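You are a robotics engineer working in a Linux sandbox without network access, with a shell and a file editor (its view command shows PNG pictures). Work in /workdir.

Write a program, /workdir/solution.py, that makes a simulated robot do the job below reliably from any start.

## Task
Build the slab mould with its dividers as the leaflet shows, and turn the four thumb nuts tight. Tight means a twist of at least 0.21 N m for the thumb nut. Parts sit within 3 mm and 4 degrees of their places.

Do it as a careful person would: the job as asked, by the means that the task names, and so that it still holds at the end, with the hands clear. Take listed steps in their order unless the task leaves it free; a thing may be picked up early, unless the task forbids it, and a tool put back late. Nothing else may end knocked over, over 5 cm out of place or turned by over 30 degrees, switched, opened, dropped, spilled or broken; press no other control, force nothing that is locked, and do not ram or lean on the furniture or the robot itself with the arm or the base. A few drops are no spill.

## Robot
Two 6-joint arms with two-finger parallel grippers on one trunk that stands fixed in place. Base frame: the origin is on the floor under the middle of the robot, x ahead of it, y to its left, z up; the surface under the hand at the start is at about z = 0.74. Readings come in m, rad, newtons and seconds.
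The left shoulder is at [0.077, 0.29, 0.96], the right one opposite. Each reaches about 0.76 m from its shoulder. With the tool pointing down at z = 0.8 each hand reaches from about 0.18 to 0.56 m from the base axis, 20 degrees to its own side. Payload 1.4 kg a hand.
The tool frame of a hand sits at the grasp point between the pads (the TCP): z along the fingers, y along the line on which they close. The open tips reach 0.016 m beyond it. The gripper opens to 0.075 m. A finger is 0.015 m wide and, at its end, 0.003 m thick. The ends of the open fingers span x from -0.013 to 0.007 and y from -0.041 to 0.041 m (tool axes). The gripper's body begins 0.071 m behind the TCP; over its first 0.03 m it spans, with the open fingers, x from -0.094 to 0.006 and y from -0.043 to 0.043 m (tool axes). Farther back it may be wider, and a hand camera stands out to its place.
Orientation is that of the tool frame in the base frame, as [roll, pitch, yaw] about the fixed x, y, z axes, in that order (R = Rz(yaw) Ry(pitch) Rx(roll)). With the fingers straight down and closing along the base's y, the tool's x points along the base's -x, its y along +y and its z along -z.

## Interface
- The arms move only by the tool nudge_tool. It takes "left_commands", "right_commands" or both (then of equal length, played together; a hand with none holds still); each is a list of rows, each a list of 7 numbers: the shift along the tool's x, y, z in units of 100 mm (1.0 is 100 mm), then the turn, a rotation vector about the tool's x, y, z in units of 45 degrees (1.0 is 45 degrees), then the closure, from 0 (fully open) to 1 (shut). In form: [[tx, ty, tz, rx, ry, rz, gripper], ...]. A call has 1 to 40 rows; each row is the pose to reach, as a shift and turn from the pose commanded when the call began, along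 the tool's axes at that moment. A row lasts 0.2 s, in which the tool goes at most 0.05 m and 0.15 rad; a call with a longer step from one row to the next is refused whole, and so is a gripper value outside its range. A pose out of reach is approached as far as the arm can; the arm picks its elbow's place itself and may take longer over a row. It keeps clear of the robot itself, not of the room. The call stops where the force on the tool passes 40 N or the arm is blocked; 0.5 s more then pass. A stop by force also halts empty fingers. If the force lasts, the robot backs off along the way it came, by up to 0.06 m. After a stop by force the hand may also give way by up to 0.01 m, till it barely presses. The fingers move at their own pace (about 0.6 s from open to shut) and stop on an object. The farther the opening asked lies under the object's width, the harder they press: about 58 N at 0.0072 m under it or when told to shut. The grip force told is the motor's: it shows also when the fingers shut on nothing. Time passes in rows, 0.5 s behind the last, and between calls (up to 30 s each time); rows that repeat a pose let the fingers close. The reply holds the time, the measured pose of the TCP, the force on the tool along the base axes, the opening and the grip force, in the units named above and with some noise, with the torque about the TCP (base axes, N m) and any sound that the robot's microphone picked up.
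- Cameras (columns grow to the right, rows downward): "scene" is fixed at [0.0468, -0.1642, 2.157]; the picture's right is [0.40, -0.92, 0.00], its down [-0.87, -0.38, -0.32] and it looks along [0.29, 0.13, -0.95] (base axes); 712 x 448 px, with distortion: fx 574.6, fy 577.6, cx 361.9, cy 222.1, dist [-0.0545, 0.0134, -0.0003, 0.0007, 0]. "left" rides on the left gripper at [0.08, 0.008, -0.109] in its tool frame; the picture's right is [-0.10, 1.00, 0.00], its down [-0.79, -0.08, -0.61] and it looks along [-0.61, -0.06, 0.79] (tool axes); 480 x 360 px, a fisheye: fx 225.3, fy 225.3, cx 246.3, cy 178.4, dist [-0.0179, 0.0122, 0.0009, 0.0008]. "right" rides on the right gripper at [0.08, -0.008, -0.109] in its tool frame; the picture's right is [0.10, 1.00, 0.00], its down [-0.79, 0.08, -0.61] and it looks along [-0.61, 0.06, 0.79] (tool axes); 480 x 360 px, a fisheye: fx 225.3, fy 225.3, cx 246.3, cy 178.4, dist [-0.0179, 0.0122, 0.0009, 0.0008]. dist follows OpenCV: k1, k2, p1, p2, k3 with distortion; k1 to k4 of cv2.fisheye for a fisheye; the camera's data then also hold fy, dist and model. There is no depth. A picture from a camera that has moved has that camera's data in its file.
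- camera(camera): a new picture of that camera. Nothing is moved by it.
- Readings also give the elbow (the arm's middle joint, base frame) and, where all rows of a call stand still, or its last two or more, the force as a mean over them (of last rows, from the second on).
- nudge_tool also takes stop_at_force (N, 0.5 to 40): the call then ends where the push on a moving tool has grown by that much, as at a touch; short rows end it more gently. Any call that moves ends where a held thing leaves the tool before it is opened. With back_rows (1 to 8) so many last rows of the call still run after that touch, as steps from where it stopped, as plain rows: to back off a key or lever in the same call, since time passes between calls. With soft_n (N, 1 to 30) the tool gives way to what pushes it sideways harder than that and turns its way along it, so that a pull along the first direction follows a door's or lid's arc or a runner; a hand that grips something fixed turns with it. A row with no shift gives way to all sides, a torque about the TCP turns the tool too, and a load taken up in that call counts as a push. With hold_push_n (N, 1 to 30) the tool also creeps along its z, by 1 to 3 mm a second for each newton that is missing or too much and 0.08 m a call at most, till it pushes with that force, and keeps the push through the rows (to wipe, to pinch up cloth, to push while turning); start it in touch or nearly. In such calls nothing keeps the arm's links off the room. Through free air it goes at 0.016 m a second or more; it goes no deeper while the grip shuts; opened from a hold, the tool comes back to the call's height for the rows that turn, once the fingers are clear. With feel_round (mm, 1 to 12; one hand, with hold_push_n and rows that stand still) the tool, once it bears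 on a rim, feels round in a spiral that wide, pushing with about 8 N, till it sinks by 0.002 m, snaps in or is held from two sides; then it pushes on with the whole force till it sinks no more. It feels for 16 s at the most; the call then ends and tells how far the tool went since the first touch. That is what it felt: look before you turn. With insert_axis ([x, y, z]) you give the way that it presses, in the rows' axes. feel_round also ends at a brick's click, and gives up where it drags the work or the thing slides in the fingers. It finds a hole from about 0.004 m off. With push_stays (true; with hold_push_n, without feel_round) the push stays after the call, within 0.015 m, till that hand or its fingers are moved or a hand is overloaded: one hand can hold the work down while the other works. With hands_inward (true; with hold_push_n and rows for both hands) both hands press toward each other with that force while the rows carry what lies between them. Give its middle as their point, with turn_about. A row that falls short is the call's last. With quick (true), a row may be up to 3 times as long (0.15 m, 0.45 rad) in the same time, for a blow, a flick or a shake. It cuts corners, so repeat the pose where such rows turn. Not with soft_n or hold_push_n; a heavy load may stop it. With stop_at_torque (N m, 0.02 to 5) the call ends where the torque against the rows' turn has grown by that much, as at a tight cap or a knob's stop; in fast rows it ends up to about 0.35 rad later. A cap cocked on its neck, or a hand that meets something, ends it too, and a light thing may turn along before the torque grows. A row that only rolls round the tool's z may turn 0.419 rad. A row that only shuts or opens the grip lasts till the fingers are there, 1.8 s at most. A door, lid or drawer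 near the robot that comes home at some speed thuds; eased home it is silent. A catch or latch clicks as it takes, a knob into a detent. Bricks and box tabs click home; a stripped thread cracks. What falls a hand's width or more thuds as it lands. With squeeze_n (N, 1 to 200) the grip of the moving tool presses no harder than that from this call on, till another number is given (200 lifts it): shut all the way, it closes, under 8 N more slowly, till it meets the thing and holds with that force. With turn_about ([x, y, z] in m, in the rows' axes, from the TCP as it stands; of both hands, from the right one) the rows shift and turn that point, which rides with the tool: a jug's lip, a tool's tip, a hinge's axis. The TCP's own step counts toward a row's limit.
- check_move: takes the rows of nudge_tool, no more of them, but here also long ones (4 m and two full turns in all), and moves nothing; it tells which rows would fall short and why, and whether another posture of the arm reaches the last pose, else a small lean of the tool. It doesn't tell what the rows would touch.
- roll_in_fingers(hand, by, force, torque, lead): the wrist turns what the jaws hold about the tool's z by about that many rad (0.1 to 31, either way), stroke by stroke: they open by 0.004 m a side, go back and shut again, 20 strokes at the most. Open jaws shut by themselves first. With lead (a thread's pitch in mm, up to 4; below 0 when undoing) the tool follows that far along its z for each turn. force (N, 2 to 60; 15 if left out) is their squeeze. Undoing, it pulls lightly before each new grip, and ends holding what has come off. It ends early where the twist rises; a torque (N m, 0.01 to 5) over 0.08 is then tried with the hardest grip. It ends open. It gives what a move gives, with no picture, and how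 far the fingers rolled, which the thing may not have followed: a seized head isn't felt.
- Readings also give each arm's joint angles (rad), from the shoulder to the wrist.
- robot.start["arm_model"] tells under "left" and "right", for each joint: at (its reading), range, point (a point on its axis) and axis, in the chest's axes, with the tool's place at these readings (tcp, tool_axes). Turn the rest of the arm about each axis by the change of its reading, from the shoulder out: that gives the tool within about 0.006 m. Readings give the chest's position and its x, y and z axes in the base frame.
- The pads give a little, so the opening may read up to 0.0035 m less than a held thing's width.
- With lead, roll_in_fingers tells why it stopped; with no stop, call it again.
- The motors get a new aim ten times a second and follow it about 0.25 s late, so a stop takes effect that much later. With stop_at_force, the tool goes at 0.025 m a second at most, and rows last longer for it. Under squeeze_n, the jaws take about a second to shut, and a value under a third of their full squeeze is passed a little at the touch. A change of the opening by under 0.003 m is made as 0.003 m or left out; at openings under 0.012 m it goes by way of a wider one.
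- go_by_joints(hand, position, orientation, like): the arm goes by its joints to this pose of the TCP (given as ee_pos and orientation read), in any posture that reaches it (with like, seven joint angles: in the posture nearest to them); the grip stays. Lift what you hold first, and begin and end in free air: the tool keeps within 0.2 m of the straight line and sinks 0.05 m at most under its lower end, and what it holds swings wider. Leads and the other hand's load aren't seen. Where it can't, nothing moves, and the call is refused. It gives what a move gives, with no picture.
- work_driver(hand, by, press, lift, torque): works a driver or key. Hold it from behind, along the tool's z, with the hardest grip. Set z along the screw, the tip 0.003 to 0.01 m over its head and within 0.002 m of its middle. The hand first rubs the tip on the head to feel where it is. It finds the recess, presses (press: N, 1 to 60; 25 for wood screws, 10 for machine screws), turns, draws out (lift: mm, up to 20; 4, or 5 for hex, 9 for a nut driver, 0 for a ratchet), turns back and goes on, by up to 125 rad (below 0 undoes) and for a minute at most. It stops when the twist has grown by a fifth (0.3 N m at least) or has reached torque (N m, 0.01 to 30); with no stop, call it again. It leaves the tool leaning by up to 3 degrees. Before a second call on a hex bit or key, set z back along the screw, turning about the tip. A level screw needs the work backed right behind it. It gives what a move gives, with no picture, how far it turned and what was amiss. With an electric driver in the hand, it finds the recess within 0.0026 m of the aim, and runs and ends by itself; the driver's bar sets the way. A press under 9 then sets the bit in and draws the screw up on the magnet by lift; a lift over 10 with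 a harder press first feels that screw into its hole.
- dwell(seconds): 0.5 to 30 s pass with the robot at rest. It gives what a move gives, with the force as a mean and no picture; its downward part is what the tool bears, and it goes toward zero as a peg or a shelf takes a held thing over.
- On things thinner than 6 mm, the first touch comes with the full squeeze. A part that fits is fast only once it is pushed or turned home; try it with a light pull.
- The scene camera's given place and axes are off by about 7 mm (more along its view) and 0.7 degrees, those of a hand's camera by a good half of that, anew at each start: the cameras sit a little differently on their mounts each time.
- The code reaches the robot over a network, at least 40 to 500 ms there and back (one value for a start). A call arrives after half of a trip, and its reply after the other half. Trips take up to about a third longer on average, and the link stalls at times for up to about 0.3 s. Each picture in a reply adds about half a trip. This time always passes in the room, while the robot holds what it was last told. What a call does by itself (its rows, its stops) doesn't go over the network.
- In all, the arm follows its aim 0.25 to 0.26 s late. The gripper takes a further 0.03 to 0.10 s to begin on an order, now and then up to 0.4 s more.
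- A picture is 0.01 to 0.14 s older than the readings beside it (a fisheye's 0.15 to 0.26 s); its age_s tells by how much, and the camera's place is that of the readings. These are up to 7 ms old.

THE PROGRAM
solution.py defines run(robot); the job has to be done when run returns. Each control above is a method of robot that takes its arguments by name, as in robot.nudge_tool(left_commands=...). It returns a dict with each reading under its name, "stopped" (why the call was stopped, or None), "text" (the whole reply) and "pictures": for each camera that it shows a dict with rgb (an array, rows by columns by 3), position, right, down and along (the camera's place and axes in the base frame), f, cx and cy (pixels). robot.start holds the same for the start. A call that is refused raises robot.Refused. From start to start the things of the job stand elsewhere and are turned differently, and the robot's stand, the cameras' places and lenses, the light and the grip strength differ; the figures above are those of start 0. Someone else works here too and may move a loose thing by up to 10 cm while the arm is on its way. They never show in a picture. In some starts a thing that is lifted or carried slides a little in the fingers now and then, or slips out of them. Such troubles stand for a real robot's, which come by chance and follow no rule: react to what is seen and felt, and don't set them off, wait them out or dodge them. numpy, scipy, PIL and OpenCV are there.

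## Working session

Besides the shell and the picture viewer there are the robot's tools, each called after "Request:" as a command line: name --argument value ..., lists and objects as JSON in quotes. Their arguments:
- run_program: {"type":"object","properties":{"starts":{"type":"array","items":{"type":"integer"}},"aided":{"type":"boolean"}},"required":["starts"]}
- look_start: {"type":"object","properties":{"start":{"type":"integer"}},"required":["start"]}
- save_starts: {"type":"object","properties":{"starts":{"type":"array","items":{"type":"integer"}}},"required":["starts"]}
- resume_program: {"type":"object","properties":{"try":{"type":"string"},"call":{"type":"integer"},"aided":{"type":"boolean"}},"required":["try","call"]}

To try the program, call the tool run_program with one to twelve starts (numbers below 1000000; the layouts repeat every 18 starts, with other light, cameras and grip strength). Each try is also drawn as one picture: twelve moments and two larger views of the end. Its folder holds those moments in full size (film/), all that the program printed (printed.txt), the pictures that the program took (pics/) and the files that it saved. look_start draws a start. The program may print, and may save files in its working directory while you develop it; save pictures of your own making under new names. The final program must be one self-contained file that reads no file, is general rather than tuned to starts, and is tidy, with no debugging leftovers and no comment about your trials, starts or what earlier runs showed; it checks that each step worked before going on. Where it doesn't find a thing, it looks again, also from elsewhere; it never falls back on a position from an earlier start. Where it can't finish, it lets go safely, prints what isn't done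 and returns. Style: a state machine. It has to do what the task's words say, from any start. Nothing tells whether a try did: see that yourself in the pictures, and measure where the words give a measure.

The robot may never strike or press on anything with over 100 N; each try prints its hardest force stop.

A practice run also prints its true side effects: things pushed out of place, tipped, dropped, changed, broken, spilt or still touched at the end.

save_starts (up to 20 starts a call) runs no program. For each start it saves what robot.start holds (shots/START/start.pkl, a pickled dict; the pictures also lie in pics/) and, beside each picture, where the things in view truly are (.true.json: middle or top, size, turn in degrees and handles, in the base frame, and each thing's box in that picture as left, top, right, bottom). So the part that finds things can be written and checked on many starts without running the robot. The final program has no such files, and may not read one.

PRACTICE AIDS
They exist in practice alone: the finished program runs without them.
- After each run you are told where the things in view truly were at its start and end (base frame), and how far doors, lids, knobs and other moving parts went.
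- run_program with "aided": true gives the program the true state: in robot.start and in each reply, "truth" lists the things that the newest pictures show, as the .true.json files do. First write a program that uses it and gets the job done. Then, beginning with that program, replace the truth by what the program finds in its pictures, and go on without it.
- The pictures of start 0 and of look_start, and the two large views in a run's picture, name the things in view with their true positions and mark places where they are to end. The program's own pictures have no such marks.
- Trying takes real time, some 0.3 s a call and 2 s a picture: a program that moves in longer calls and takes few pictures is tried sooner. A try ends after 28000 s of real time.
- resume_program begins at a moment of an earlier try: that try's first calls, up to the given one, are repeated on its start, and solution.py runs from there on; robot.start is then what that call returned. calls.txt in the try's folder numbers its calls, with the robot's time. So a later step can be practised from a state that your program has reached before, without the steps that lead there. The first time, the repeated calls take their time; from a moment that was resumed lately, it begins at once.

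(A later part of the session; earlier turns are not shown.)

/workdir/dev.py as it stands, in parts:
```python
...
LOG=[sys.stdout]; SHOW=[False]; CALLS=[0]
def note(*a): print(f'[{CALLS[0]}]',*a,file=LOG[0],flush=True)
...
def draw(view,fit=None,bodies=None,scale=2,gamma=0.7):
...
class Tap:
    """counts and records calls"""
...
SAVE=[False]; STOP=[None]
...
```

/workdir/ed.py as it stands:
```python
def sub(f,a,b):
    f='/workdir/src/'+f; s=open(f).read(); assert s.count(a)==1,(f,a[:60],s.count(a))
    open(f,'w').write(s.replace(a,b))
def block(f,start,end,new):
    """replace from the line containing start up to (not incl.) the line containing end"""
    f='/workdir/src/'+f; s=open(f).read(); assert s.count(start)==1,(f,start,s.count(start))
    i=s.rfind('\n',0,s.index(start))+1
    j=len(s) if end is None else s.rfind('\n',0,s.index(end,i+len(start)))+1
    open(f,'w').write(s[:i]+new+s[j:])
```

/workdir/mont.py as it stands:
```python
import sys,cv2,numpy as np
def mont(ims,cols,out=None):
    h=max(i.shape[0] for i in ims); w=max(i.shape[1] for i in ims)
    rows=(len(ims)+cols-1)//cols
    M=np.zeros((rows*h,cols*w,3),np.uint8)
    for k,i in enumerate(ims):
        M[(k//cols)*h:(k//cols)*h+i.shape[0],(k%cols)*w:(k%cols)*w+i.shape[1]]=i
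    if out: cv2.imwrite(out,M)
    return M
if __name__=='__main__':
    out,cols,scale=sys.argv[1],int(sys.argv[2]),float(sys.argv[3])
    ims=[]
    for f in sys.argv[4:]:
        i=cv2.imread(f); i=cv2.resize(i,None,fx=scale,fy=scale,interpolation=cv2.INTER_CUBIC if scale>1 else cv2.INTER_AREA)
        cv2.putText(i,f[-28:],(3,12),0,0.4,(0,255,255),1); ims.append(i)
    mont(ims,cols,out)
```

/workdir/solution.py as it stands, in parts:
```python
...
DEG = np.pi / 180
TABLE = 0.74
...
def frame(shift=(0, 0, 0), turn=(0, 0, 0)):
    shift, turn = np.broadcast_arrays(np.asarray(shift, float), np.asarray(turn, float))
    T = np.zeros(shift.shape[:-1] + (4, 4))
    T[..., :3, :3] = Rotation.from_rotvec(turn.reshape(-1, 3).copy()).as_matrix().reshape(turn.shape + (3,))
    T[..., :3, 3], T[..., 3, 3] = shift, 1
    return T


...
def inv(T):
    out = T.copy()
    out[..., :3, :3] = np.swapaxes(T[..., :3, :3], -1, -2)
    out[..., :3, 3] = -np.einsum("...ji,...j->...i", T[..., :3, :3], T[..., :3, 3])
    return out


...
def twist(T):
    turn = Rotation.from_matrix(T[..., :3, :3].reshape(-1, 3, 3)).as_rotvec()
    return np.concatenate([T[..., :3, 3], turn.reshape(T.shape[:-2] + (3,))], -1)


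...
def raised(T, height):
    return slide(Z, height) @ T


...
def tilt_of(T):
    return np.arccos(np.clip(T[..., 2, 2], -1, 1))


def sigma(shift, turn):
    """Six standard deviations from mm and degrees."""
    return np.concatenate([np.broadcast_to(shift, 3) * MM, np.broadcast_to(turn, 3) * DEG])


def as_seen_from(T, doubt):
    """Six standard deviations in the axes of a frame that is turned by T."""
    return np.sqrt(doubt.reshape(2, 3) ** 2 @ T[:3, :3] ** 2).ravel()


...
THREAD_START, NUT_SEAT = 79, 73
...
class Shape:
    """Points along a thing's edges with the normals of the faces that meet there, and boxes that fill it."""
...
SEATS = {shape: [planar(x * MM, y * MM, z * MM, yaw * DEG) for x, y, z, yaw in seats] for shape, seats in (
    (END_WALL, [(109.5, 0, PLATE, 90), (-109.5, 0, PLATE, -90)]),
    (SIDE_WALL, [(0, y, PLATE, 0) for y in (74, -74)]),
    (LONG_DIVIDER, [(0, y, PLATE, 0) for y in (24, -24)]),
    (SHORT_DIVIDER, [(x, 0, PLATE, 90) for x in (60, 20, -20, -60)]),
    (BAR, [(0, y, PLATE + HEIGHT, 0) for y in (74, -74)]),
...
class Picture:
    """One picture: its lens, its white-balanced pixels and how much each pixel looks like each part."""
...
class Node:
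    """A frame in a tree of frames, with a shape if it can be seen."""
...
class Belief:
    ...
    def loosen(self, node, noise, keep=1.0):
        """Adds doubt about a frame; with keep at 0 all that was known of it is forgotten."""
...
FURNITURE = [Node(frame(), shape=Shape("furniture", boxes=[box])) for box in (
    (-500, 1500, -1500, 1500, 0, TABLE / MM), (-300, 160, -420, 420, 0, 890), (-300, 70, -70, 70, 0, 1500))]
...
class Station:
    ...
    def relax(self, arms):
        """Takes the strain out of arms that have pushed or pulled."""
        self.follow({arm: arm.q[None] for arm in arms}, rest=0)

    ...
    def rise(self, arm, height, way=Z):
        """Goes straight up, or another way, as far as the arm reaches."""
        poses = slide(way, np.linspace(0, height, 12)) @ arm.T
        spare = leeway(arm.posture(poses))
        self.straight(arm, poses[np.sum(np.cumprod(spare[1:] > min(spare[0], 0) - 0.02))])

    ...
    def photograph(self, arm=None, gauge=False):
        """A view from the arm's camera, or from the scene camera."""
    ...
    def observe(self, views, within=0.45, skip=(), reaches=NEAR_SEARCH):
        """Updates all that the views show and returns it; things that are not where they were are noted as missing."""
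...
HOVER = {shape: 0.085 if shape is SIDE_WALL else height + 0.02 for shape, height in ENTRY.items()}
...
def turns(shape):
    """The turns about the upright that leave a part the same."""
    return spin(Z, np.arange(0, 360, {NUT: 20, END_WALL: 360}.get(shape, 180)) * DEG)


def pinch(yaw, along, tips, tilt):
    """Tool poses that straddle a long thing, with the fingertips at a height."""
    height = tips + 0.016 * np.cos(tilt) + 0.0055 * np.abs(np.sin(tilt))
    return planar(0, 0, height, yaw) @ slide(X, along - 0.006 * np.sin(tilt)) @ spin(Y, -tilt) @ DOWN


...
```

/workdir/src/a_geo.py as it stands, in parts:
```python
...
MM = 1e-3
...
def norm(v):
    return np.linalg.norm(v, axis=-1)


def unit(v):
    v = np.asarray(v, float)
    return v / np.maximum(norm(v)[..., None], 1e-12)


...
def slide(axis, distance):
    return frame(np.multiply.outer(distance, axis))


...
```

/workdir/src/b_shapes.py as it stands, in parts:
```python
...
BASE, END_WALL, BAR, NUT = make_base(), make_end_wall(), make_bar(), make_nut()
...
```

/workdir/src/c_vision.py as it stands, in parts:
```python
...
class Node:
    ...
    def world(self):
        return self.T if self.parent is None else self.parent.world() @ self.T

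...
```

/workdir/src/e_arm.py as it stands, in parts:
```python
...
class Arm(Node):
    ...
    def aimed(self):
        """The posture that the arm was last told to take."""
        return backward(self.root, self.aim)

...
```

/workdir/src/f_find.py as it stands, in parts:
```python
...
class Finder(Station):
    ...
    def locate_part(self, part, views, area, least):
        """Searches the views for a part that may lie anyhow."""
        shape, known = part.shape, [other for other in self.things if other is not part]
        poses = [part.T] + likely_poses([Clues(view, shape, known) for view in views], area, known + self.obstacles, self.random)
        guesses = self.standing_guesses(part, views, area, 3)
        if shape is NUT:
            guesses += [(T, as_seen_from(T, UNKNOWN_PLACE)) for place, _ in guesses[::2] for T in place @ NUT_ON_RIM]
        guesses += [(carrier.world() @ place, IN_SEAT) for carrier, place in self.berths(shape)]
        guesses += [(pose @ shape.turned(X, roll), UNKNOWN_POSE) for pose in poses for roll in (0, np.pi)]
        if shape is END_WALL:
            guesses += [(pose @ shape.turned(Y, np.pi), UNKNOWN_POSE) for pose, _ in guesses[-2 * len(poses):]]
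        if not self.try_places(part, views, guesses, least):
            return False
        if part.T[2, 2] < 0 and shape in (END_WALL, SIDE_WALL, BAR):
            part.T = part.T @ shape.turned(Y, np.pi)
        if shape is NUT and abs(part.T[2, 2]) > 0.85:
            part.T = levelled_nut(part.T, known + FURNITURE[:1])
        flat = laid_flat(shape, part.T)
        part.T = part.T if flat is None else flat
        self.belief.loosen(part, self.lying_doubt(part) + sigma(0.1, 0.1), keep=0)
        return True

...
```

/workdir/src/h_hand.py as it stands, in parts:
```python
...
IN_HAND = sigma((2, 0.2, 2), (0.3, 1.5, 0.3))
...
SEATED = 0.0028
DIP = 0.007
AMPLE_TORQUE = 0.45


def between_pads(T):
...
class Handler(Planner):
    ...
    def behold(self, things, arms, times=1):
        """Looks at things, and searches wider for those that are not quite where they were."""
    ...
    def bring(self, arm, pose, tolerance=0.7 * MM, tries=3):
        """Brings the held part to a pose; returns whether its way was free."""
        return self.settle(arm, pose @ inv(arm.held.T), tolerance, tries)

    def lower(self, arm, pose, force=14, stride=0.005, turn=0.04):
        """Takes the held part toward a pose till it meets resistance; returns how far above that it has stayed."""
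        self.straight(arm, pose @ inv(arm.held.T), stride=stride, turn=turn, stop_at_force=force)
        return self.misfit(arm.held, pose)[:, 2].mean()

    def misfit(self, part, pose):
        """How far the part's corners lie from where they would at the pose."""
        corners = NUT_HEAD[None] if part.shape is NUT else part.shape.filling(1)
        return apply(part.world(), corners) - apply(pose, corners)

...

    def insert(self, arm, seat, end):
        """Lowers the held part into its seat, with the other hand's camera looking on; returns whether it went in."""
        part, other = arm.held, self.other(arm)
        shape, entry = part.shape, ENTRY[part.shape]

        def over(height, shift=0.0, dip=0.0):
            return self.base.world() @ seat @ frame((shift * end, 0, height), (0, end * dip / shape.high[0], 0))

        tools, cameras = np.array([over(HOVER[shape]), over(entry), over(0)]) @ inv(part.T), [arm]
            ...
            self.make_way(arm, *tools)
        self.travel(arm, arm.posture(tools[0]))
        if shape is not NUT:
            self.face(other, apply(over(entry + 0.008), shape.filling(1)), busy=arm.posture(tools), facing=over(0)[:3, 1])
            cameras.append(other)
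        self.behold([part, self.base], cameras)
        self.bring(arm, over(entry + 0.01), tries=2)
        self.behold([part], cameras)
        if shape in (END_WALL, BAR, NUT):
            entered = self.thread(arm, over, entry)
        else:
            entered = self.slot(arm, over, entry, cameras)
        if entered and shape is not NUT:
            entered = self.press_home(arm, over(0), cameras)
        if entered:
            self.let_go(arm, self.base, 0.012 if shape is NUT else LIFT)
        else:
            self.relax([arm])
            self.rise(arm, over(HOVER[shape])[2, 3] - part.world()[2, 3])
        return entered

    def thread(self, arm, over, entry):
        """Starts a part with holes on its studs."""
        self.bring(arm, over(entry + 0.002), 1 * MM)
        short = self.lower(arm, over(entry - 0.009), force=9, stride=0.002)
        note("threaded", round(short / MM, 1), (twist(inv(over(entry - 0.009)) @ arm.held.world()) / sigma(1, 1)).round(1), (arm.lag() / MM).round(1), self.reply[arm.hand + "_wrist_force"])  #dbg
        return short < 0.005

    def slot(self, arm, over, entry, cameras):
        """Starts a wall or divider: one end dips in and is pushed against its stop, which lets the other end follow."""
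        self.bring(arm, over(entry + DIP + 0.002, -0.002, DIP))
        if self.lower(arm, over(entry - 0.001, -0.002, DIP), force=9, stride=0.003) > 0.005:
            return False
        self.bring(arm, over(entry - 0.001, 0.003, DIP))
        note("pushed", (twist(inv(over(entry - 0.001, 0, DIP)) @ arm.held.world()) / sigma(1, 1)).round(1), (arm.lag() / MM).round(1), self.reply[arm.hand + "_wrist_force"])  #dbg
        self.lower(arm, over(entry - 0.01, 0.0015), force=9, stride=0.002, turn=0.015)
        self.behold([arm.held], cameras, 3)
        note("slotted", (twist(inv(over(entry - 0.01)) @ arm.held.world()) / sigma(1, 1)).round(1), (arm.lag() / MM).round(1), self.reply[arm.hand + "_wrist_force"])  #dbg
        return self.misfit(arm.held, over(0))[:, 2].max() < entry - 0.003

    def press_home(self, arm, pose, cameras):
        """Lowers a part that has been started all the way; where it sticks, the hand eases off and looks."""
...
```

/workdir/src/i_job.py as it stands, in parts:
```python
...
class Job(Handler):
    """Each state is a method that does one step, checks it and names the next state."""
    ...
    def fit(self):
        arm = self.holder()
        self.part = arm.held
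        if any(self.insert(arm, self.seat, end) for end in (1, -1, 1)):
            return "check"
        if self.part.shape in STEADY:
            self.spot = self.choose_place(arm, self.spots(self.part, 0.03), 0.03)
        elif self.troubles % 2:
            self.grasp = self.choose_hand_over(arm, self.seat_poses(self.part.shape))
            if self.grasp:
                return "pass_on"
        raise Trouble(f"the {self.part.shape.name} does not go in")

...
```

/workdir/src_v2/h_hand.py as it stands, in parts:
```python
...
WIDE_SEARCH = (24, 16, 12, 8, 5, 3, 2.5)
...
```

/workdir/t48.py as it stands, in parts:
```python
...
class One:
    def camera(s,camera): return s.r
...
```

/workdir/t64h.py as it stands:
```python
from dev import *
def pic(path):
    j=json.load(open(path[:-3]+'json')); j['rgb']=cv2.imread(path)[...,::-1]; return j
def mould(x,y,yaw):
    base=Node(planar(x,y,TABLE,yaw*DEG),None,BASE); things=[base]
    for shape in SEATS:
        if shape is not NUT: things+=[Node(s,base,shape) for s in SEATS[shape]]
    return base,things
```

```bash
cd /workdir && cp -r src src_bak_1310 && python3 - <<'E'
from ed import sub
sub('src/h_hand.py','''DIP = 0.007
''','''DIP = 0.007
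# From try to try: which end of a wall dips in first, and how much farther from the camera a nut is aimed.
VARIATIONS = ((1, 0.0), (-1, -2.5 * MM), (1, 2.5 * MM))
''')
sub('src/h_hand.py','def insert(self, arm, seat, end):','def insert(self, arm, seat, end, farther):')
sub('src/h_hand.py','''        if shape in (END_WALL, BAR, NUT):
            entered = self.thread(arm, over, entry)
        else:
            entered = self.slot(arm, over, entry, cameras)
        if entered and shape is not NUT:
            entered = self.press_home(arm, over(0), cameras)
''','''        if shape is NUT:
            entered = self.start_nut(arm, over, entry, farther)
        elif shape in (END_WALL, BAR):
            entered = self.thread(arm, over, entry) and self.press_home(arm, over(0), cameras)
        else:
            entered = self.slot(arm, over, entry, cameras) and self.press_home(arm, over(0), cameras)
''')
sub('src/h_hand.py','''    def slot(self, arm, over, entry, cameras):
''','''    def start_nut(self, arm, over, entry, farther):
        """Sets a nut on its stud, and looks whether it is round the stud: its hub can sink as far beside it."""
        nut = arm.held
        shift = slide(unit((nut.world() - arm.camera.world())[:3, 3] * [1, 1, 0]), farther)
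        if not self.thread(arm, lambda height: shift @ over(height), entry):
            return False
        self.behold([nut, self.base], [arm])
        note("nut off by", (self.misfit(nut, over(0))[0] / MM).round(1))  #dbg
        return norm(self.misfit(nut, over(0))[0, :2]) < 4.5 * MM

    def slot(self, arm, over, entry, cameras):
''')
sub('src/i_job.py','any(self.insert(arm, self.seat, end) for end in (1, -1, 1))','any(self.insert(arm, self.seat, *variation) for variation in VARIATIONS)')
E
sed -n 145,307p src/f_find.py; grep -n "IN_SEAT\s*=\|IN_RACK\s*=" src/*
```

```text
    def __init__(self, robot):
        super().__init__(robot)
        self.base, self.patch, self.first_places = None, None, {}

    def kept(self, view):
        """The view, made to last when the arm moves on."""
        view.camera = self.belief.pin(view.camera)
        return view

    def members(self, thing):
        return [node for node in self.family(thing) if node.shape not in RACK_LOADS] or [thing]

    def overlaps(self, thing):
        family = self.family(thing)
        points = np.vstack([apply(node.world(), node.shape.core) for node in self.members(thing)])
        return np.mean(gaps(points, [node for node in self.things if node not in family]) < -MM) > 0.2

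    def try_places(self, thing, views, guesses, least=0.45, enough=1.0):
        """Fits the thing to the views from each (pose, doubt) and keeps the best; returns whether it is good."""
        family, before, best = self.family(thing), thing.T, (0, None, None)
        pairs = [(view, node) for view in views for node in family]
        for number, (thing.T, doubt) in enumerate(guesses, 1):
            self.belief.loosen(thing, doubt, keep=0)
            if doubt is UNKNOWN_POSE or not self.overlaps(thing):
                fit = self.belief.fit(pairs, self.things, reaches=(10, 7, 5, 3, 2.5))
                thing.T = fit.after[fit.free.index(thing)]
                merit = sum(fit.details.values()) * fit.support(*family) * (1 if doubt is UNKNOWN_POSE else 1.05)
                note("  locate", thing.shape.name, thing.T[:3, 3].round(3), thing.T[2, :3].round(1), round(fit.support(*family), 2), sum(fit.details.values()))  #dbg
                if fit.support(*family) > least and merit > best[0] and not self.overlaps(thing):
                    best = (merit, fit, doubt)
            if best[1] and best[1].support(*family) > enough and number % 2 == 0:
                break
        thing.T = before
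        if best[1]:
            self.belief.loosen(thing, best[2], keep=0)
            self.belief.absorb(best[1])
        return best[1] is not None

    def berths(self, shape):
        """The free places for a kind of part on the base and in the racks, each with its carrier."""
        places = [(self.base, seat) for seat in self.empty_seats(shape)]
        for rack in self.things:
            taken = [thing.T[1, 3] for thing in self.things if thing.parent is rack]
            places += [(rack, frame((0, y * MM, 6 * MM))) for part, y in RACK_LOADS.get(rack.shape, ())
                       if part is shape and all(abs(y * MM - other) > 0.01 for other in taken)]
        return places

    def empty_seats(self, shape):
        placed = [thing.T[:3, 3] for thing in self.things if thing.shape is shape and thing.parent is self.base]
        return [seat for seat in SEATS[shape] if all(norm((seat[:3, 3] - at)[:2]) > 0.01 for at in placed)]

    def standing_guesses(self, thing, views, area, count):
        group = [(node.shape, inv(thing.world()) @ node.world()) for node in self.members(thing)]
        return [(place @ spin(Z, yaw), UNKNOWN_PLACE) for place in likely_places(group, views, area, count=count) for yaw in (0, np.pi)]

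    def locate(self, thing, views, area=WORK_AREA, least=0.45):
        """Searches the views for a thing that stands on the table with all that it carries."""
        return self.try_places(thing, views, self.standing_guesses(thing, views, area, 6), least, 0.72)

    def locate_part(self, part, views, area, least):
        """Searches the views for a part that may lie anyhow."""
        shape, known = part.shape, [other for other in self.things if other is not part]
        poses = [part.T] + likely_poses([Clues(view, shape, known) for view in views], area, known + self.obstacles, self.random)
        guesses = self.standing_guesses(part, views, area, 3)
        if shape is NUT:
            guesses += [(T, as_seen_from(T, UNKNOWN_PLACE)) for place, _ in guesses[::2] for T in place @ NUT_ON_RIM]
        guesses += [(carrier.world() @ place, IN_SEAT) for carrier, place in self.berths(shape)]
        guesses += [(pose @ shape.turned(X, roll), UNKNOWN_POSE) for pose in poses for roll in (0, np.pi)]
        if shape is END_WALL:
            guesses += [(pose @ shape.turned(Y, np.pi), UNKNOWN_POSE) for pose, _ in guesses[-2 * len(poses):]]
        if not self.try_places(part, views, guesses, least):
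            return False
        if part.T[2, 2] < 0 and shape in (END_WALL, SIDE_WALL, BAR):
            part.T = part.T @ shape.turned(Y, np.pi)
        if shape is NUT and abs(part.T[2, 2]) > 0.85:
            part.T = levelled_nut(part.T, known + FURNITURE[:1])
        flat = laid_flat(shape, part.T)
        part.T = part.T if flat is None else flat
        self.belief.loosen(part, self.lying_doubt(part) + sigma(0.1, 0.1), keep=0)
        return True

    def lying_doubt(self, thing):
        """How a thing that rests on something may have shifted."""
        return sigma(1.2, 1.2) if laid_flat(thing.shape, thing.T) is None else as_seen_from(thing.T, LYING_DOUBT)

    def add(self, shape):
        """A new thing, as yet nowhere, with its load if it is a rack."""
        thing = Node(frame(), shape=shape)
        self.things.append(thing)
        for part, y in RACK_LOADS.get(shape, ()):
            self.things.append(Node(frame((0, y * MM, 6 * MM)), thing, part))
            self.belief.loosen(self.things[-1], IN_RACK, keep=0)
        return thing

    def find_base(self, views):
        """Finds the base, and by it the true places of the cameras."""
        places = likely_places([(BASE, frame())], views, WORK_AREA)
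        if not places:
            raise Trouble("the base is not in sight")
        base = self.add(BASE)
        base.T = places[0]
        self.belief.loosen(base, sigma((30, 30, 0.05), (0.05, 0.05, 5)), keep=0)
        used = []
        for view in sorted(views, key=lambda view: -view.clear(view.pixels(apply(base.T, BASE.points))).mean()):
            yaws = yaw_of(base.T) + np.arange(-8, 9, 2) * DEG
            for place in likely_places([(BASE, frame())], [view], around(base.T, 0.24), yaws, count=2):
                fit = self.belief.fit([(view, base)], [base], reaches=(16, 12, 8, 5, 3, 2.5), guess={base: place})
                note("  base", round(fit.support(base), 2), fit.expected[base], round(fit.surprise, 1))  #dbg
                if fit.support(base) > 0.55 and fit.surprise < 6:
                    self.belief.absorb(fit)
                    used.append(view)
                    break
        return base, used

    def take_stock(self, views):
        """Finds all things of the job in views whose cameras are as yet only roughly known."""
        self.things, doubt = [], self.belief.covariance.copy()
        self.base, views = self.find_base(views)
        for shape in (LONG_RACK, SHORT_RACK, END_WALL, END_WALL, BAR, BAR, NUT, NUT, NUT, NUT):
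            if not self.locate(self.add(shape), views):
                raise Trouble(f"one {shape.name} is not in sight")
        self.belief.covariance[:len(doubt), :len(doubt)] = doubt
        for thing in self.things:
            self.belief.loosen(thing, IN_RACK if thing.parent else UNKNOWN_PLACE, keep=0)
        self.observe(views, within=3, reaches=(5, 4, 3, 3, 2.5, 2.5))
        for thing in self.things:
            self.belief.loosen(thing, sigma(0, 0) if thing.parent else LYING_DOUBT)
        self.first_places = {thing: thing.world() for thing in self.things}
        self.map_table(views)

    def map_table(self, views):
        """Notes the patch of table that the kit covers, the leaflet behind the bars and whatever else stands about."""
        corners = np.vstack([apply(thing.world(), thing.shape.filling(1)) for thing in self.things])[:, :2]
        self.patch = corners.min(0), corners.max(0)
        x, y = max((thing.T[0, 3], thing.T[1, 3]) for thing in self.things if thing.shape is BAR)
        leaflet = Node(frame((x + 0.028, y, TABLE), (0, 12 * DEG, 0)), shape=Shape("leaflet", boxes=[(0, 99, -225, 225, 0, 330)]))
        self.obstacles = FURNITURE + [leaflet]
        plan = Plan(self.patch[0][0], x + 0.05, self.patch[0][1] - 0.2, self.patch[1][1] + 0.2, 0.004)
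        floor = plan.points(0.012).reshape(-1, 3)
        strange = self.coloured(floor, views, 0.6) & (gaps(floor, self.things + [leaflet]) > 0.02)
        labels, number = ndimage.label(ndimage.binary_opening(strange.reshape(len(plan.xs), -1), np.ones((3, 3))))
        self.obstacles += [self.clutter(floor[labels.ravel() == label + 1], views) for label in range(number)]

    def coloured(self, points, views, majority):
        """Whether the views agree that something other than the table or the kit is at each point."""
        votes = count = 0
        for view in views:
            pixels = view.pixels(points)
            seen = view.clear(pixels) & (first_hit(view.camera.world()[:3, 3], points, self.things)[0] > 1.1)
            votes, count = votes + seen * sample(view.picture.looks("any"), pixels), count + seen
        return votes > np.maximum(majority * count, 1.1)

    def clutter(self, spot, views):
        """A box round a strange thing. It ends where the views cease to agree; a slim thing may have a pale cap."""
        (x, y), (a, b), angle = cv2.minAreaRect((spot[:, :2] / MM).astype(np.float32))
        height = 12
        while height < 150 and self.coloured(spot + Z * (height - 8) * MM, views, 0.8).mean() > 0.7:
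            height += 4
        note("clutter", round(x), round(y), round(a), round(b), height)  #dbg
        height = height + 4 if min(a, b) > 30 else max(height + 30, 70)
        shape = Shape("clutter", boxes=[(-a / 2 - 5, a / 2 + 5, -b / 2 - 5, b / 2 + 5, 0, height)])
        return Node(planar(x * MM, y * MM, TABLE, angle * DEG), shape=shape)
src/f_find.py:8:IN_SEAT = sigma((1, 1, 2), (1, 1, 0.5))
src/f_find.py:9:IN_RACK = sigma((1.5, 0.7, 0.1), (1.5, 0.05, 0.6))Traceback (most recent call last):
  File "<stdin>", line 2, in <module>
  File "/workdir/ed.py", line 2, in sub
    f='/workdir/src/'+f; s=open(f).read(); assert s.count(a)==1,(f,a[:60],s.count(a))
                           ~~~~^^^
FileNotFoundError: [Errno 2] No such file or directory: '/workdir/src/src/h_hand.py'
```

```bash
cd /workdir && python3 - <<'E'
from ed import sub
sub('h_hand.py','''DIP = 0.007
''','''DIP = 0.007
# From try to try: which end of a wall dips in first, and how much farther from the camera a nut is aimed.
VARIATIONS = ((1, 0.0), (-1, -2.5 * MM), (1, 2.5 * MM))
''')
sub('h_hand.py','def insert(self, arm, seat, end):','def insert(self, arm, seat, end, farther):')
sub('h_hand.py','''        if shape in (END_WALL, BAR, NUT):
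            entered = self.thread(arm, over, entry)
        else:
            entered = self.slot(arm, over, entry, cameras)
        if entered and shape is not NUT:
            entered = self.press_home(arm, over(0), cameras)
''','''        if shape is NUT:
            entered = self.start_nut(arm, over, entry, farther)
        elif shape in (END_WALL, BAR):
            entered = self.thread(arm, over, entry) and self.press_home(arm, over(0), cameras)
        else:
            entered = self.slot(arm, over, entry, cameras) and self.press_home(arm, over(0), cameras)
''')
sub('h_hand.py','''    def slot(self, arm, over, entry, cameras):
''','''    def start_nut(self, arm, over, entry, farther):
        """Sets a nut on its stud, and looks whether it is round the stud: its hub can sink as far beside it."""
        nut = arm.held
        shift = slide(unit((nut.world() - arm.camera.world())[:3, 3] * [1, 1, 0]), farther)
        if not self.thread(arm, lambda height: shift @ over(height), entry):
            return False
        self.behold([nut, self.base], [arm])
        note("nut off by", (self.misfit(nut, over(0))[0] / MM).round(1))  #dbg
        return norm(self.misfit(nut, over(0))[0, :2]) < 4.5 * MM

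    def slot(self, arm, over, entry, cameras):
''')
sub('i_job.py','any(self.insert(arm, self.seat, end) for end in (1, -1, 1))','any(self.insert(arm, self.seat, *variation) for variation in VARIATIONS)')
E
cat > probe2.py <<'E'
import sys
sys.path.insert(0,'/workdir')
from dev import *
import dev
from t64h import pic,mould
def rebuild(robot):
    """a Job for the moment 040_start228 @841"""
    LOG[0]=open('log.txt','w'); SHOW[0]=True; SAVE[0]=False
    tap=Tap(robot); start=dict(robot.start); start['pictures']={c:robot.camera(camera=c)['pictures'][c] for c in ('left','right','scene')}
    tap.start=start; job=Job(tap); left,arm=job.arms
    for a in job.arms: a.white=Picture(pic(f'/workdir/runs/040_start228/pics/000_{a.hand}.png')).white
    left.opening=0.056; arm.opening=0; arm.span=arm.width
    job.base,job.things=mould(0.398,-0.076,-90)
    nuts=[Node(s,job.base,NUT) for s in SEATS[NUT]]
    nuts.sort(key=lambda n:norm(n.world()[:2,3]-[0.472,0.036])); seat=nuts[0].T; job.things+=nuts[1:]
    for n in nuts[1:]: job.twists[n]=0.45
    job.belief.loosen(job.base,sigma((1,1,0.1),(0.05,0.05,0.3)))
    for t in job.things[1:]: job.belief.loosen(t,sigma(0.5,0.3))
    job.patch=(np.array([0.31,-0.45]),np.array([0.69,0.24]))
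    job.obstacles=FURNITURE+[Node(frame((0.706,-0.1,TABLE),(0,12*DEG,0)),shape=Shape("leaflet",boxes=[(0,99,-225,225,0,330)])),
        Node(frame(),shape=Shape('r',boxes=[(340,460,60,240,740,760),(380,540,-450,-280,740,760)]))]
    nut=Node(slide(Z,0)@inv(pinch(0,0.0,4*MM,40*DEG)),arm,NUT); job.things.append(nut); arm.held=nut
    job.belief.loosen(nut,as_seen_from(nut.T,IN_HAND))
    for a in job.arms:
        v=job.photograph(a,gauge=True); note('seen',len(job.observe([v],reaches=(40,32)+WIDE_SEARCH)))
    k=np.argmin(norm(twist(inv(job.base.world()@seat@turns(NUT))@nut.world())[:,3:]))
    job.seat=seat@turns(NUT)[k]
    return job,arm,nut
def run(robot):
    job,arm,nut=rebuild(robot)
    over=lambda h: job.base.world()@job.seat@frame((0,0,h))
    job.behold([nut,job.base],[arm]); note('AT FAILURE',(job.misfit(nut,over(0))[0]/MM).round(1))
    for far,side in [(0,0),(2.5,0),(5,0),(8,0),(11,0),(-2.5,0),(-5,0),(-8,0),(-11,0),(0,5),(0,-5),(0,9),(0,0)]:
        job.relax([arm]); job.rise(arm,over(HOVER[NUT])[2,3]-nut.world()[2,3])
        job.behold([nut,job.base],[arm]); job.bring(arm,over(0.026),tries=2); job.behold([nut],[arm])
        across=slide(np.cross(Z,unit((nut.world()-arm.camera.world())[:3,3]*[1,1,0])),side*MM)
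        ok=job.start_nut(arm,lambda h:across@over(h),0.016,far*MM)
        v=job.photograph(arm); cv2.imwrite(f'n_{far}_{side}_{CALLS[0]}.png',draw(v,scale=3,gamma=0.55)[240:660,560:960])
        note('RESULT',far,side,ok,(job.misfit(nut,over(0))[0]/MM).round(1),'tilt',round(tilt_of(nut.world())/DEG,1))
E
cp probe2.py solution.py
```

```text
(no output)
```

Request:
resume_program --try "040_start228" --call 841 --aided true

```text
start 228: the program ran to its end; ended at 1573 s after 148 calls; force stops 0; side effects: sl nut3 is still touched; sl nut3 does not stay where it was left; picture: runs/042_start228/film.png
truly, at the start (base frame, m): slab mould base middle [0.507, -0.114, 0.784], turned -90.0 degrees; grooved end wall middle [0.556, 0.137, 0.762], turned -83.0 degrees; side wall middle [0.416, -0.377, 0.768], turned -91.0 degrees; long divider middle [0.506, -0.378, 0.768], turned -91.0 degrees; clamp bar middle [0.639, -0.104, 0.746], turned -89.0 degrees; grooved end wall middle [0.653, 0.136, 0.762], turned -100.0 degrees; side wall middle [0.461, -0.377, 0.768], turned -91.0 degrees; long divider middle [0.551, -0.378, 0.768], turned -91.0 degrees; clamp bar middle [0.678, -0.1, 0.746], turned -90.0 degrees; short divider middle [0.424, 0.216, 0.768], turned 0.0 degrees; short divider middle [0.424, 0.176, 0.768], turned 0.0 degrees; short divider middle [0.424, 0.136, 0.768], turned 0.0 degrees; short divider middle [0.424, 0.096, 0.768], turned 0.0 degrees; thumb nut middle [0.365, -0.075, 0.748], turned -151.0 degrees; thumb nut middle [0.333, -0.14, 0.748], turned -12.0 degrees; thumb nut middle [0.346, -0.203, 0.748], turned -23.0 degrees
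truly, at the end (base frame, m): slab mould base middle [0.392, -0.074, 0.784], turned -87.0 degrees; grooved end wall middle [0.388, 0.036, 0.778], turned 2.0 degrees; side wall middle [0.318, -0.076, 0.778], turned 93.0 degrees; long divider middle [0.369, -0.075, 0.778], turned 93.0 degrees; clamp bar middle [0.466, -0.071, 0.807], turned -87.0 degrees; grooved end wall middle [0.398, -0.184, 0.778], turned -177.0 degrees; side wall middle [0.467, -0.07, 0.778], turned 93.0 degrees; long divider middle [0.417, -0.073, 0.778], turned -87.0 degrees; clamp bar middle [0.319, -0.078, 0.807], turned -88.0 degrees; short divider middle [0.39, -0.014, 0.778], turned 2.0 degrees; short divider middle [0.392, -0.054, 0.778], turned 2.0 degrees; short divider middle [0.394, -0.094, 0.778], turned 2.0 degrees; short divider middle [0.396, -0.134, 0.778], turned 3.0 degrees; thumb nut middle [0.471, -0.183, 0.821], turned 18.0 degrees; thumb nut middle [0.313, 0.035, 0.821], turned 80.0 degrees; thumb nut middle [0.323, -0.189, 0.821], turned 149.0 degrees
```

```bash
cd /workdir && cp good_039.py solution.py; grep -E "AT FAIL|RESULT|threaded|nut off|seen|fingers" runs/042_start228/log.txt; python3 - <<'E'
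import glob,cv2
from mont import mont
fs=sorted(glob.glob('runs/042_start228/n_*.png'),key=lambda f:int(f.split('_')[-1][:-4])); ims=[]
for f in fs:
    im=cv2.imread(f); cv2.putText(im,f.split('/')[-1],(5,20),0,0.7,(0,255,255),2); ims.append(im)
cv2.imwrite('v/a.png',cv2.resize(mont(ims,5),None,fx=0.8,fy=0.8,interpolation=cv2.INTER_AREA))
E
```

```text
[1] fingers left 0.84 [ 1.14 -0.8   6.58  0.24  0.33 -0.07]
[1] seen 1
[2] fingers right 0.94 [-4.22 -0.48  6.88  0.25 -0.71  0.07]
[2] seen 7
[3] AT FAILURE [ 7.5  5.1 11.4]
[12] threaded 0.4 [-1.7 -0.5  0.4  0.   0.4 -0.1] [4.3 4.  5.3] [0.0, -0.2, 0.5]
[13] nut off by [-1.5 -0.9  7.5]
[14] RESULT 0 0 True [-1.5 -0.9  7.5] tilt 0.4
[22] threaded 4.6 [ 5.8 -0.1  4.6  0.2 -1.5  0. ] [0.4 1.2 0.6] [-1.1, -1.0, 4.7]
[23] nut off by [ 6.6  4.1 11.6]
[24] RESULT 2.5 0 False [ 6.6  4.1 11.6] tilt 1.7
[33] threaded 4.5 [ 4.9  0.9  4.6  0.1 -1.3 -0.1] [0.5 1.3 1.1] [0.0, -0.1, 5.4]
[34] nut off by [ 7.5  5.9 11.6]
[35] RESULT 5 0 False [ 7.5  5.9 11.6] tilt 1.4
[44] threaded 3.7 [ 2.8  1.   3.8  0.2 -0.6  0.1] [3.3 3.3 3.7] [0.0, 0.0, 0.3]
[45] nut off by [ 8.2  7.5 11.2]
[46] RESULT 8 0 False [ 8.2  7.5 11.2] tilt 0.7
[56] threaded 3.3 [ 0.6  0.9  3.3 -0.1 -0.  -0.1] [3.8 2.6 4.3] [-0.4, -0.9, 0.4]
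[57] nut off by [ 9.1  7.3 10.1]
[58] RESULT 11 0 False [ 9.1  7.3 10.1] tilt 0.0
[68] threaded -0.2 [-1.7 -0.6 -0.2  0.1  0.4  0.1] [4.5 5.  4.4] [-1.1, 0.4, 4.2]
[69] nut off by [-3.7 -2.   6.7]
[70] RESULT -2.5 0 True [-3.7 -2.   6.7] tilt 0.6
[79] threaded 0.6 [ 0.7 -0.4  0.6  0.1 -0.3 -0.2] [3.7 3.6 4.3] [0.5, 1.0, 1.6]
[80] nut off by [-4.1 -2.4  6.7]
[81] RESULT -5 0 False [-4.1 -2.4  6.7] tilt 0.1
[90] threaded 1.0 [ 1.9  1.   1.1  0.2 -1.2 -0. ] [1.7 1.4 4.5] [2.5, 3.2, -0.6]
[91] nut off by [-5.  -3.   6.6]
[92] RESULT -8 0 False [-5.  -3.   6.6] tilt 1.1
[102] threaded 5.9 [ 3.5  1.2  5.9  0.3 -0.8 -0.2] [-0.8  0.1 -1.5] [0.7, 0.7, 0.9]
[103] RESULT -11 0 False [-6.6 -3.9 12.9] tilt 0.9
[111] threaded 4.5 [ 4.7  1.1  4.5  0.3 -0.8  0.2] [ 1.   1.8 -0.6] [-2.4, -1.7, 4.8]
[112] nut off by [ 4.9  1.6 12.1]
[113] RESULT 0 5 False [ 1.8  5.6 12.1] tilt 0.6
[122] threaded 4.6 [ 4.   0.7  4.6 -0.1 -0.7  0.2] [2.2 2.6 0.7] [-1.3, -0.7, 3.9]
[123] nut off by [ 3.   2.6 12.3]
[124] RESULT 0 -5 True [ 6.1 -1.4 12.3] tilt 0.5
[133] threaded 4.8 [ 2.7  0.5  4.8  0.  -0.9 -0.2] [ 1.7  1.6 -0.1] [-0.3, -1.2, 4.3]
[134] nut off by [ 2.5  1.9 12.5]
[135] RESULT 0 9 True [-3.   9.1 12.5] tilt 0.8
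[144] threaded 5.3 [ 4.4  0.7  5.3  0.2 -0.9  0.1] [ 1.   1.4 -0.6] [-0.8, -0.9, 5.2]
[145] RESULT 0 0 False [ 3.3  2.9 12.3] tilt 0.9
```

View /workdir/v/a.png

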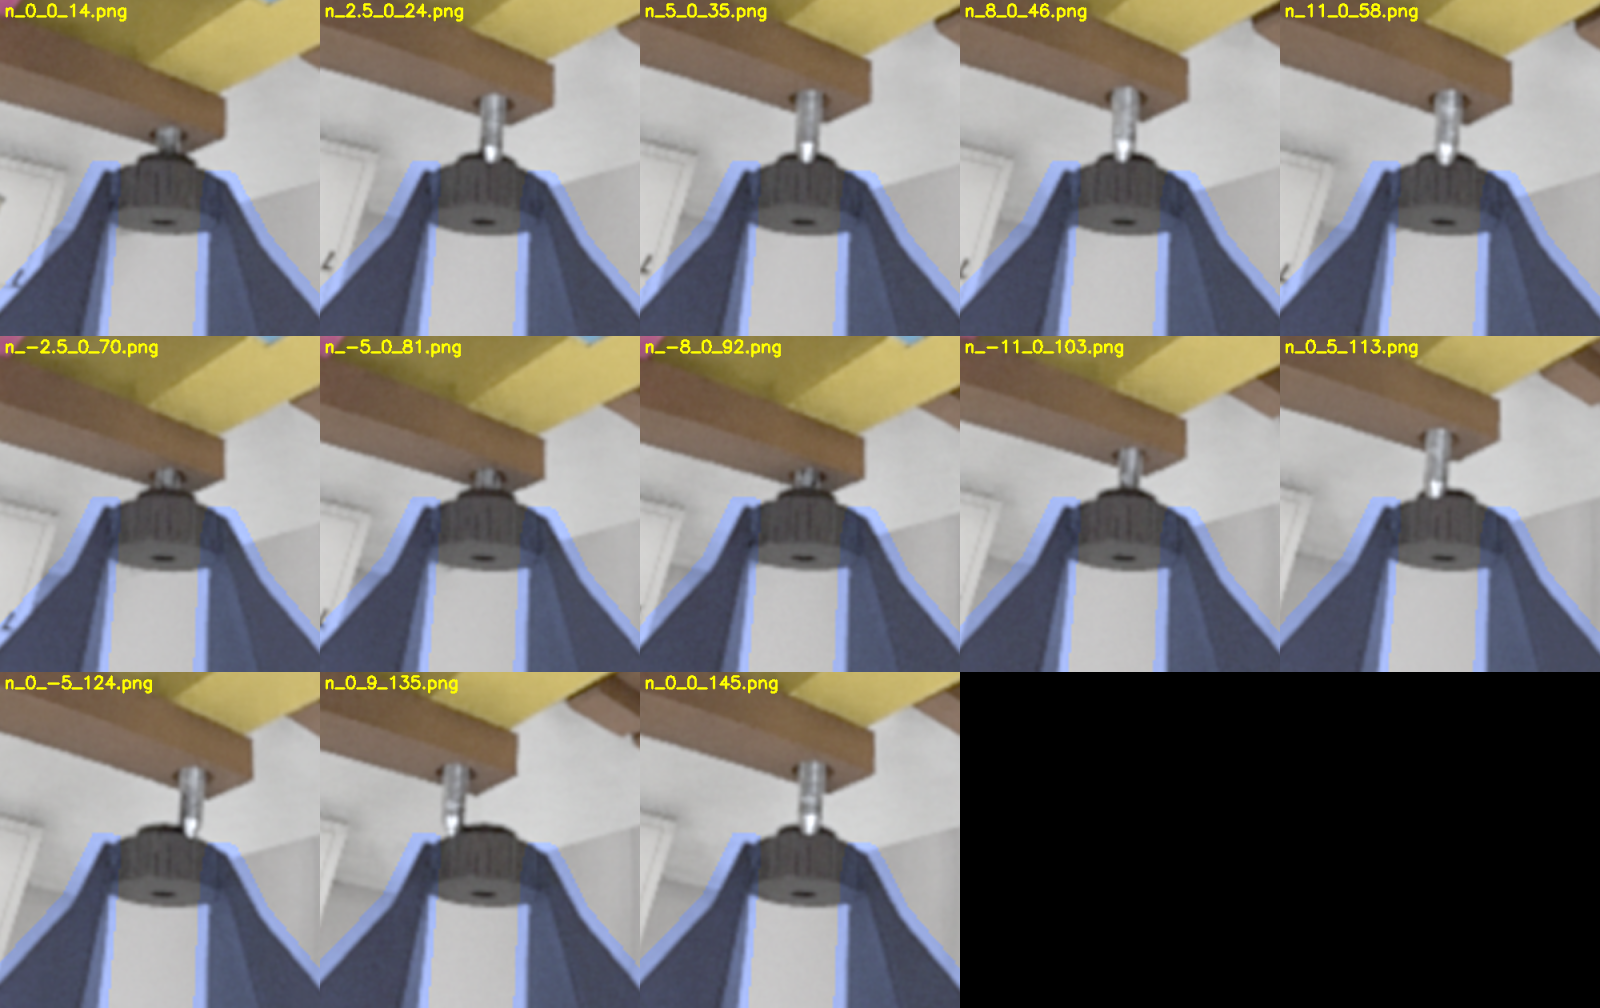

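```bash
cd /workdir && python3 - <<'E'
from ed import sub
import re
s=open('src/h_hand.py').read()
a=s[s.index('    def start_nut('):s.index('    def slot(')]
sub('h_hand.py',a,'''    def start_nut(self, arm, over, entry, farther):
        """Sets a nut on its stud and looks whether it has sunk to the thread, as it cannot with its hub beside the stud."""
        nut, on_thread = arm.held, (THREAD_START - NUT_SEAT) * MM
        shift = slide(unit((nut.world() - arm.camera.world())[:3, 3] * [1, 1, 0]), farther)
        if not self.thread(arm, lambda height: shift @ over(height), entry):
            return False
        short = self.misfit(nut, over(on_thread))[0, 2]
        if short > 1.5 * MM:
            self.lower(arm, raised(nut.world(), -short), force=9, stride=0.002)
        self.behold([nut, self.base], [arm])
        off = self.misfit(nut, over(on_thread))[0]
        note("nut off by", round(short / MM, 1), (off / MM).round(1), self.reply[arm.hand + "_wrist_force"])  #dbg
        return off[2] < 3 * MM and norm(off[:2]) < 8 * MM

''')
sub('h_hand.py','((1, 0.0), (-1, -2.5 * MM), (1, 2.5 * MM))','((1, 0.0), (-1, -4 * MM), (1, 4 * MM))')
p=open('probe2.py').read()
p=re.sub(r'for far,side in \[.*\]:','for far,side in [(4,0),(-4,0),(0,0),(8,0),(-8,0),(2,0),(-4,4),(-4,6),(-4,-8),(14,0),(-13,0),(-4,0)]:',p)
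open('probe2.py','w').write(p)
E
cp probe2.py solution.py
```

```text
(no output)
```

Request:
resume_program --try "040_start228" --call 841 --aided true

```text
start 228: the program ran to its end; ended at 1566 s after 135 calls; force stops 0; side effects: sl nut3 is still touched; picture: runs/043_start228/film.png
truly, at the start (base frame, m): slab mould base middle [0.507, -0.114, 0.784], turned -90.0 degrees; grooved end wall middle [0.556, 0.137, 0.762], turned -83.0 degrees; side wall middle [0.416, -0.377, 0.768], turned -91.0 degrees; long divider middle [0.506, -0.378, 0.768], turned -91.0 degrees; clamp bar middle [0.639, -0.104, 0.746], turned -89.0 degrees; grooved end wall middle [0.653, 0.136, 0.762], turned -100.0 degrees; side wall middle [0.461, -0.377, 0.768], turned -91.0 degrees; long divider middle [0.551, -0.378, 0.768], turned -91.0 degrees; clamp bar middle [0.678, -0.1, 0.746], turned -90.0 degrees; short divider middle [0.424, 0.216, 0.768], turned 0.0 degrees; short divider middle [0.424, 0.176, 0.768], turned 0.0 degrees; short divider middle [0.424, 0.136, 0.768], turned 0.0 degrees; short divider middle [0.424, 0.096, 0.768], turned 0.0 degrees; thumb nut middle [0.365, -0.075, 0.748], turned -151.0 degrees; thumb nut middle [0.333, -0.14, 0.748], turned -12.0 degrees; thumb nut middle [0.346, -0.203, 0.748], turned -23.0 degrees
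truly, at the end (base frame, m): slab mould base middle [0.395, -0.075, 0.784], turned -89.0 degrees; grooved end wall middle [0.393, 0.035, 0.778], turned 1.0 degrees; side wall middle [0.321, -0.076, 0.778], turned 91.0 degrees; long divider middle [0.372, -0.075, 0.778], turned 91.0 degrees; clamp bar middle [0.469, -0.074, 0.807], turned -89.0 degrees; grooved end wall middle [0.398, -0.185, 0.778], turned -179.0 degrees; side wall middle [0.47, -0.073, 0.778], turned 91.0 degrees; long divider middle [0.42, -0.075, 0.778], turned -89.0 degrees; clamp bar middle [0.322, -0.077, 0.807], turned -89.0 degrees; short divider middle [0.395, -0.015, 0.778], turned 1.0 degrees; short divider middle [0.396, -0.055, 0.778], turned 1.0 degrees; short divider middle [0.397, -0.095, 0.778], turned 1.0 degrees; short divider middle [0.398, -0.135, 0.778], turned 1.0 degrees; thumb nut middle [0.472, -0.186, 0.821], turned 17.0 degrees; thumb nut middle [0.319, 0.035, 0.821], turned 78.0 degrees; thumb nut middle [0.324, -0.189, 0.821], turned 147.0 degrees
```

```bash
cd /workdir && cp good_039.py solution.py; grep -E "AT FAIL|RESULT|threaded|nut off" runs/043_start228/log.txt; python3 - <<'E'
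import glob,cv2
from mont import mont
fs=sorted(glob.glob('runs/043_start228/n_*.png'),key=lambda f:int(f.split('_')[-1][:-4])); ims=[]
for f in fs:
    im=cv2.imread(f); cv2.putText(im,f.split('/')[-1],(5,20),0,0.7,(0,255,255),2); ims.append(im)
cv2.imwrite('v/a.png',cv2.resize(mont(ims,4),None,fx=0.8,fy=0.8,interpolation=cv2.INTER_AREA))
E
```

```text
[3] AT FAILURE [ 7.5  5.1 11.4]
[12] threaded 3.5 [ 4.4  0.3  3.5  0.3 -1.   0. ] [0.6 1.9 1.9] [-1.2, -0.4, 3.1]
[14] nut off by 4.5 [8.1 6.5 5.4] [-1.4, -0.6, 5.9]
[15] RESULT 4 0 False [ 8.1  6.5 11.4] tilt 1.8
[23] threaded 3.2 [ 1.2 -0.3  3.2  0.1 -0.7 -0.1] [3.5 3.6 4. ] [0.5, 0.0, -0.7]
[25] nut off by 4.2 [-2.3 -1.2 -0.1] [-0.6, -1.1, 1.7]
[26] RESULT -4 0 True [-2.3 -1.2  5.9] tilt 0.6
[34] threaded -0.4 [-2.  -0.9 -0.4 -0.2  0.2  0.2] [5.6 4.  5.2] [-0.7, 0.9, 2.3]
[35] nut off by 0.6 [-2.4 -1.3  0.2] [-0.7, 0.9, 2.3]
[36] RESULT 0 0 True [-2.4 -1.3  6.2] tilt 0.4
[46] threaded 4.8 [ 2.3  1.4  4.8  0.1 -0.7  0.1] [2.4 2.2 3.2] [-1.3, -0.8, 2.7]
[48] nut off by 5.8 [10.   8.2  0.4] [0.9, 1.0, 0.7]
[49] RESULT 8 0 False [10.   8.2  6.4] tilt 1.2
[58] threaded 6.1 [ 3.3 -0.6  6.1  0.2 -1.1 -0. ] [1.8 2.8 2.2] [0.8, 0.7, 1.3]
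[59] RESULT -8 0 False [-3.5 -3.7 13.1] tilt 1.1
[69] threaded 5.2 [ 4.   1.6  5.2  0.1 -1.4  0.1] [ 1.1 -0.2  0.9] [0.4, 0.8, 2.1]
[70] RESULT 2 0 False [ 4.   4.5 12.2] tilt 1.4
[79] threaded 10.0 [ 7.3  1.8 10.   0.3 -2.   0.1] [0. 0. 0.] [-0.5, -0.5, 0.5]
[80] RESULT -4 4 False [-0.6  6.  17. ] tilt 2.1
[89] threaded 10.6 [ 6.8  0.2 10.6  0.1 -2.   0.1] [0. 0. 0.] [-0.7, -0.9, 1.7]
[90] RESULT -4 6 False [-1.4  6.  17.6] tilt 2.0
[99] threaded 5.5 [ 3.1 -0.1  5.5 -0.2 -0.5  0.2] [0. 0. 0.] [-1.0, -1.5, 0.2]
[100] RESULT -4 -8 False [ 4.1 -7.3 12.5] tilt 0.6
[110] threaded -2.1 [-2.5 -0.3 -2.1 -0.   0.8 -0.1] [2.2 3.1 0.2] [-0.6, -1.2, 0.5]
[111] nut off by -1.1 [ 8.1  7.6 -2.4] [-0.6, -1.2, 0.5]
[112] RESULT 14 0 False [8.1 7.6 3.6] tilt 0.8
[120] threaded 7.2 [ 4.9 -0.2  7.2  0.3 -1.5 -0.1] [-0.8  0.5 -4.4] [0.7, 1.4, 1.3]
[121] RESULT -13 0 False [-6.4 -5.5 14.2] tilt 1.5
[131] threaded 9.6 [-0.1  0.3  9.6  0.2 -0.1 -0. ] [0. 0. 0.] [-2.5, -1.4, 2.0]
[132] RESULT -4 0 False [-3.5 -2.2 16.6] tilt 0.2
```

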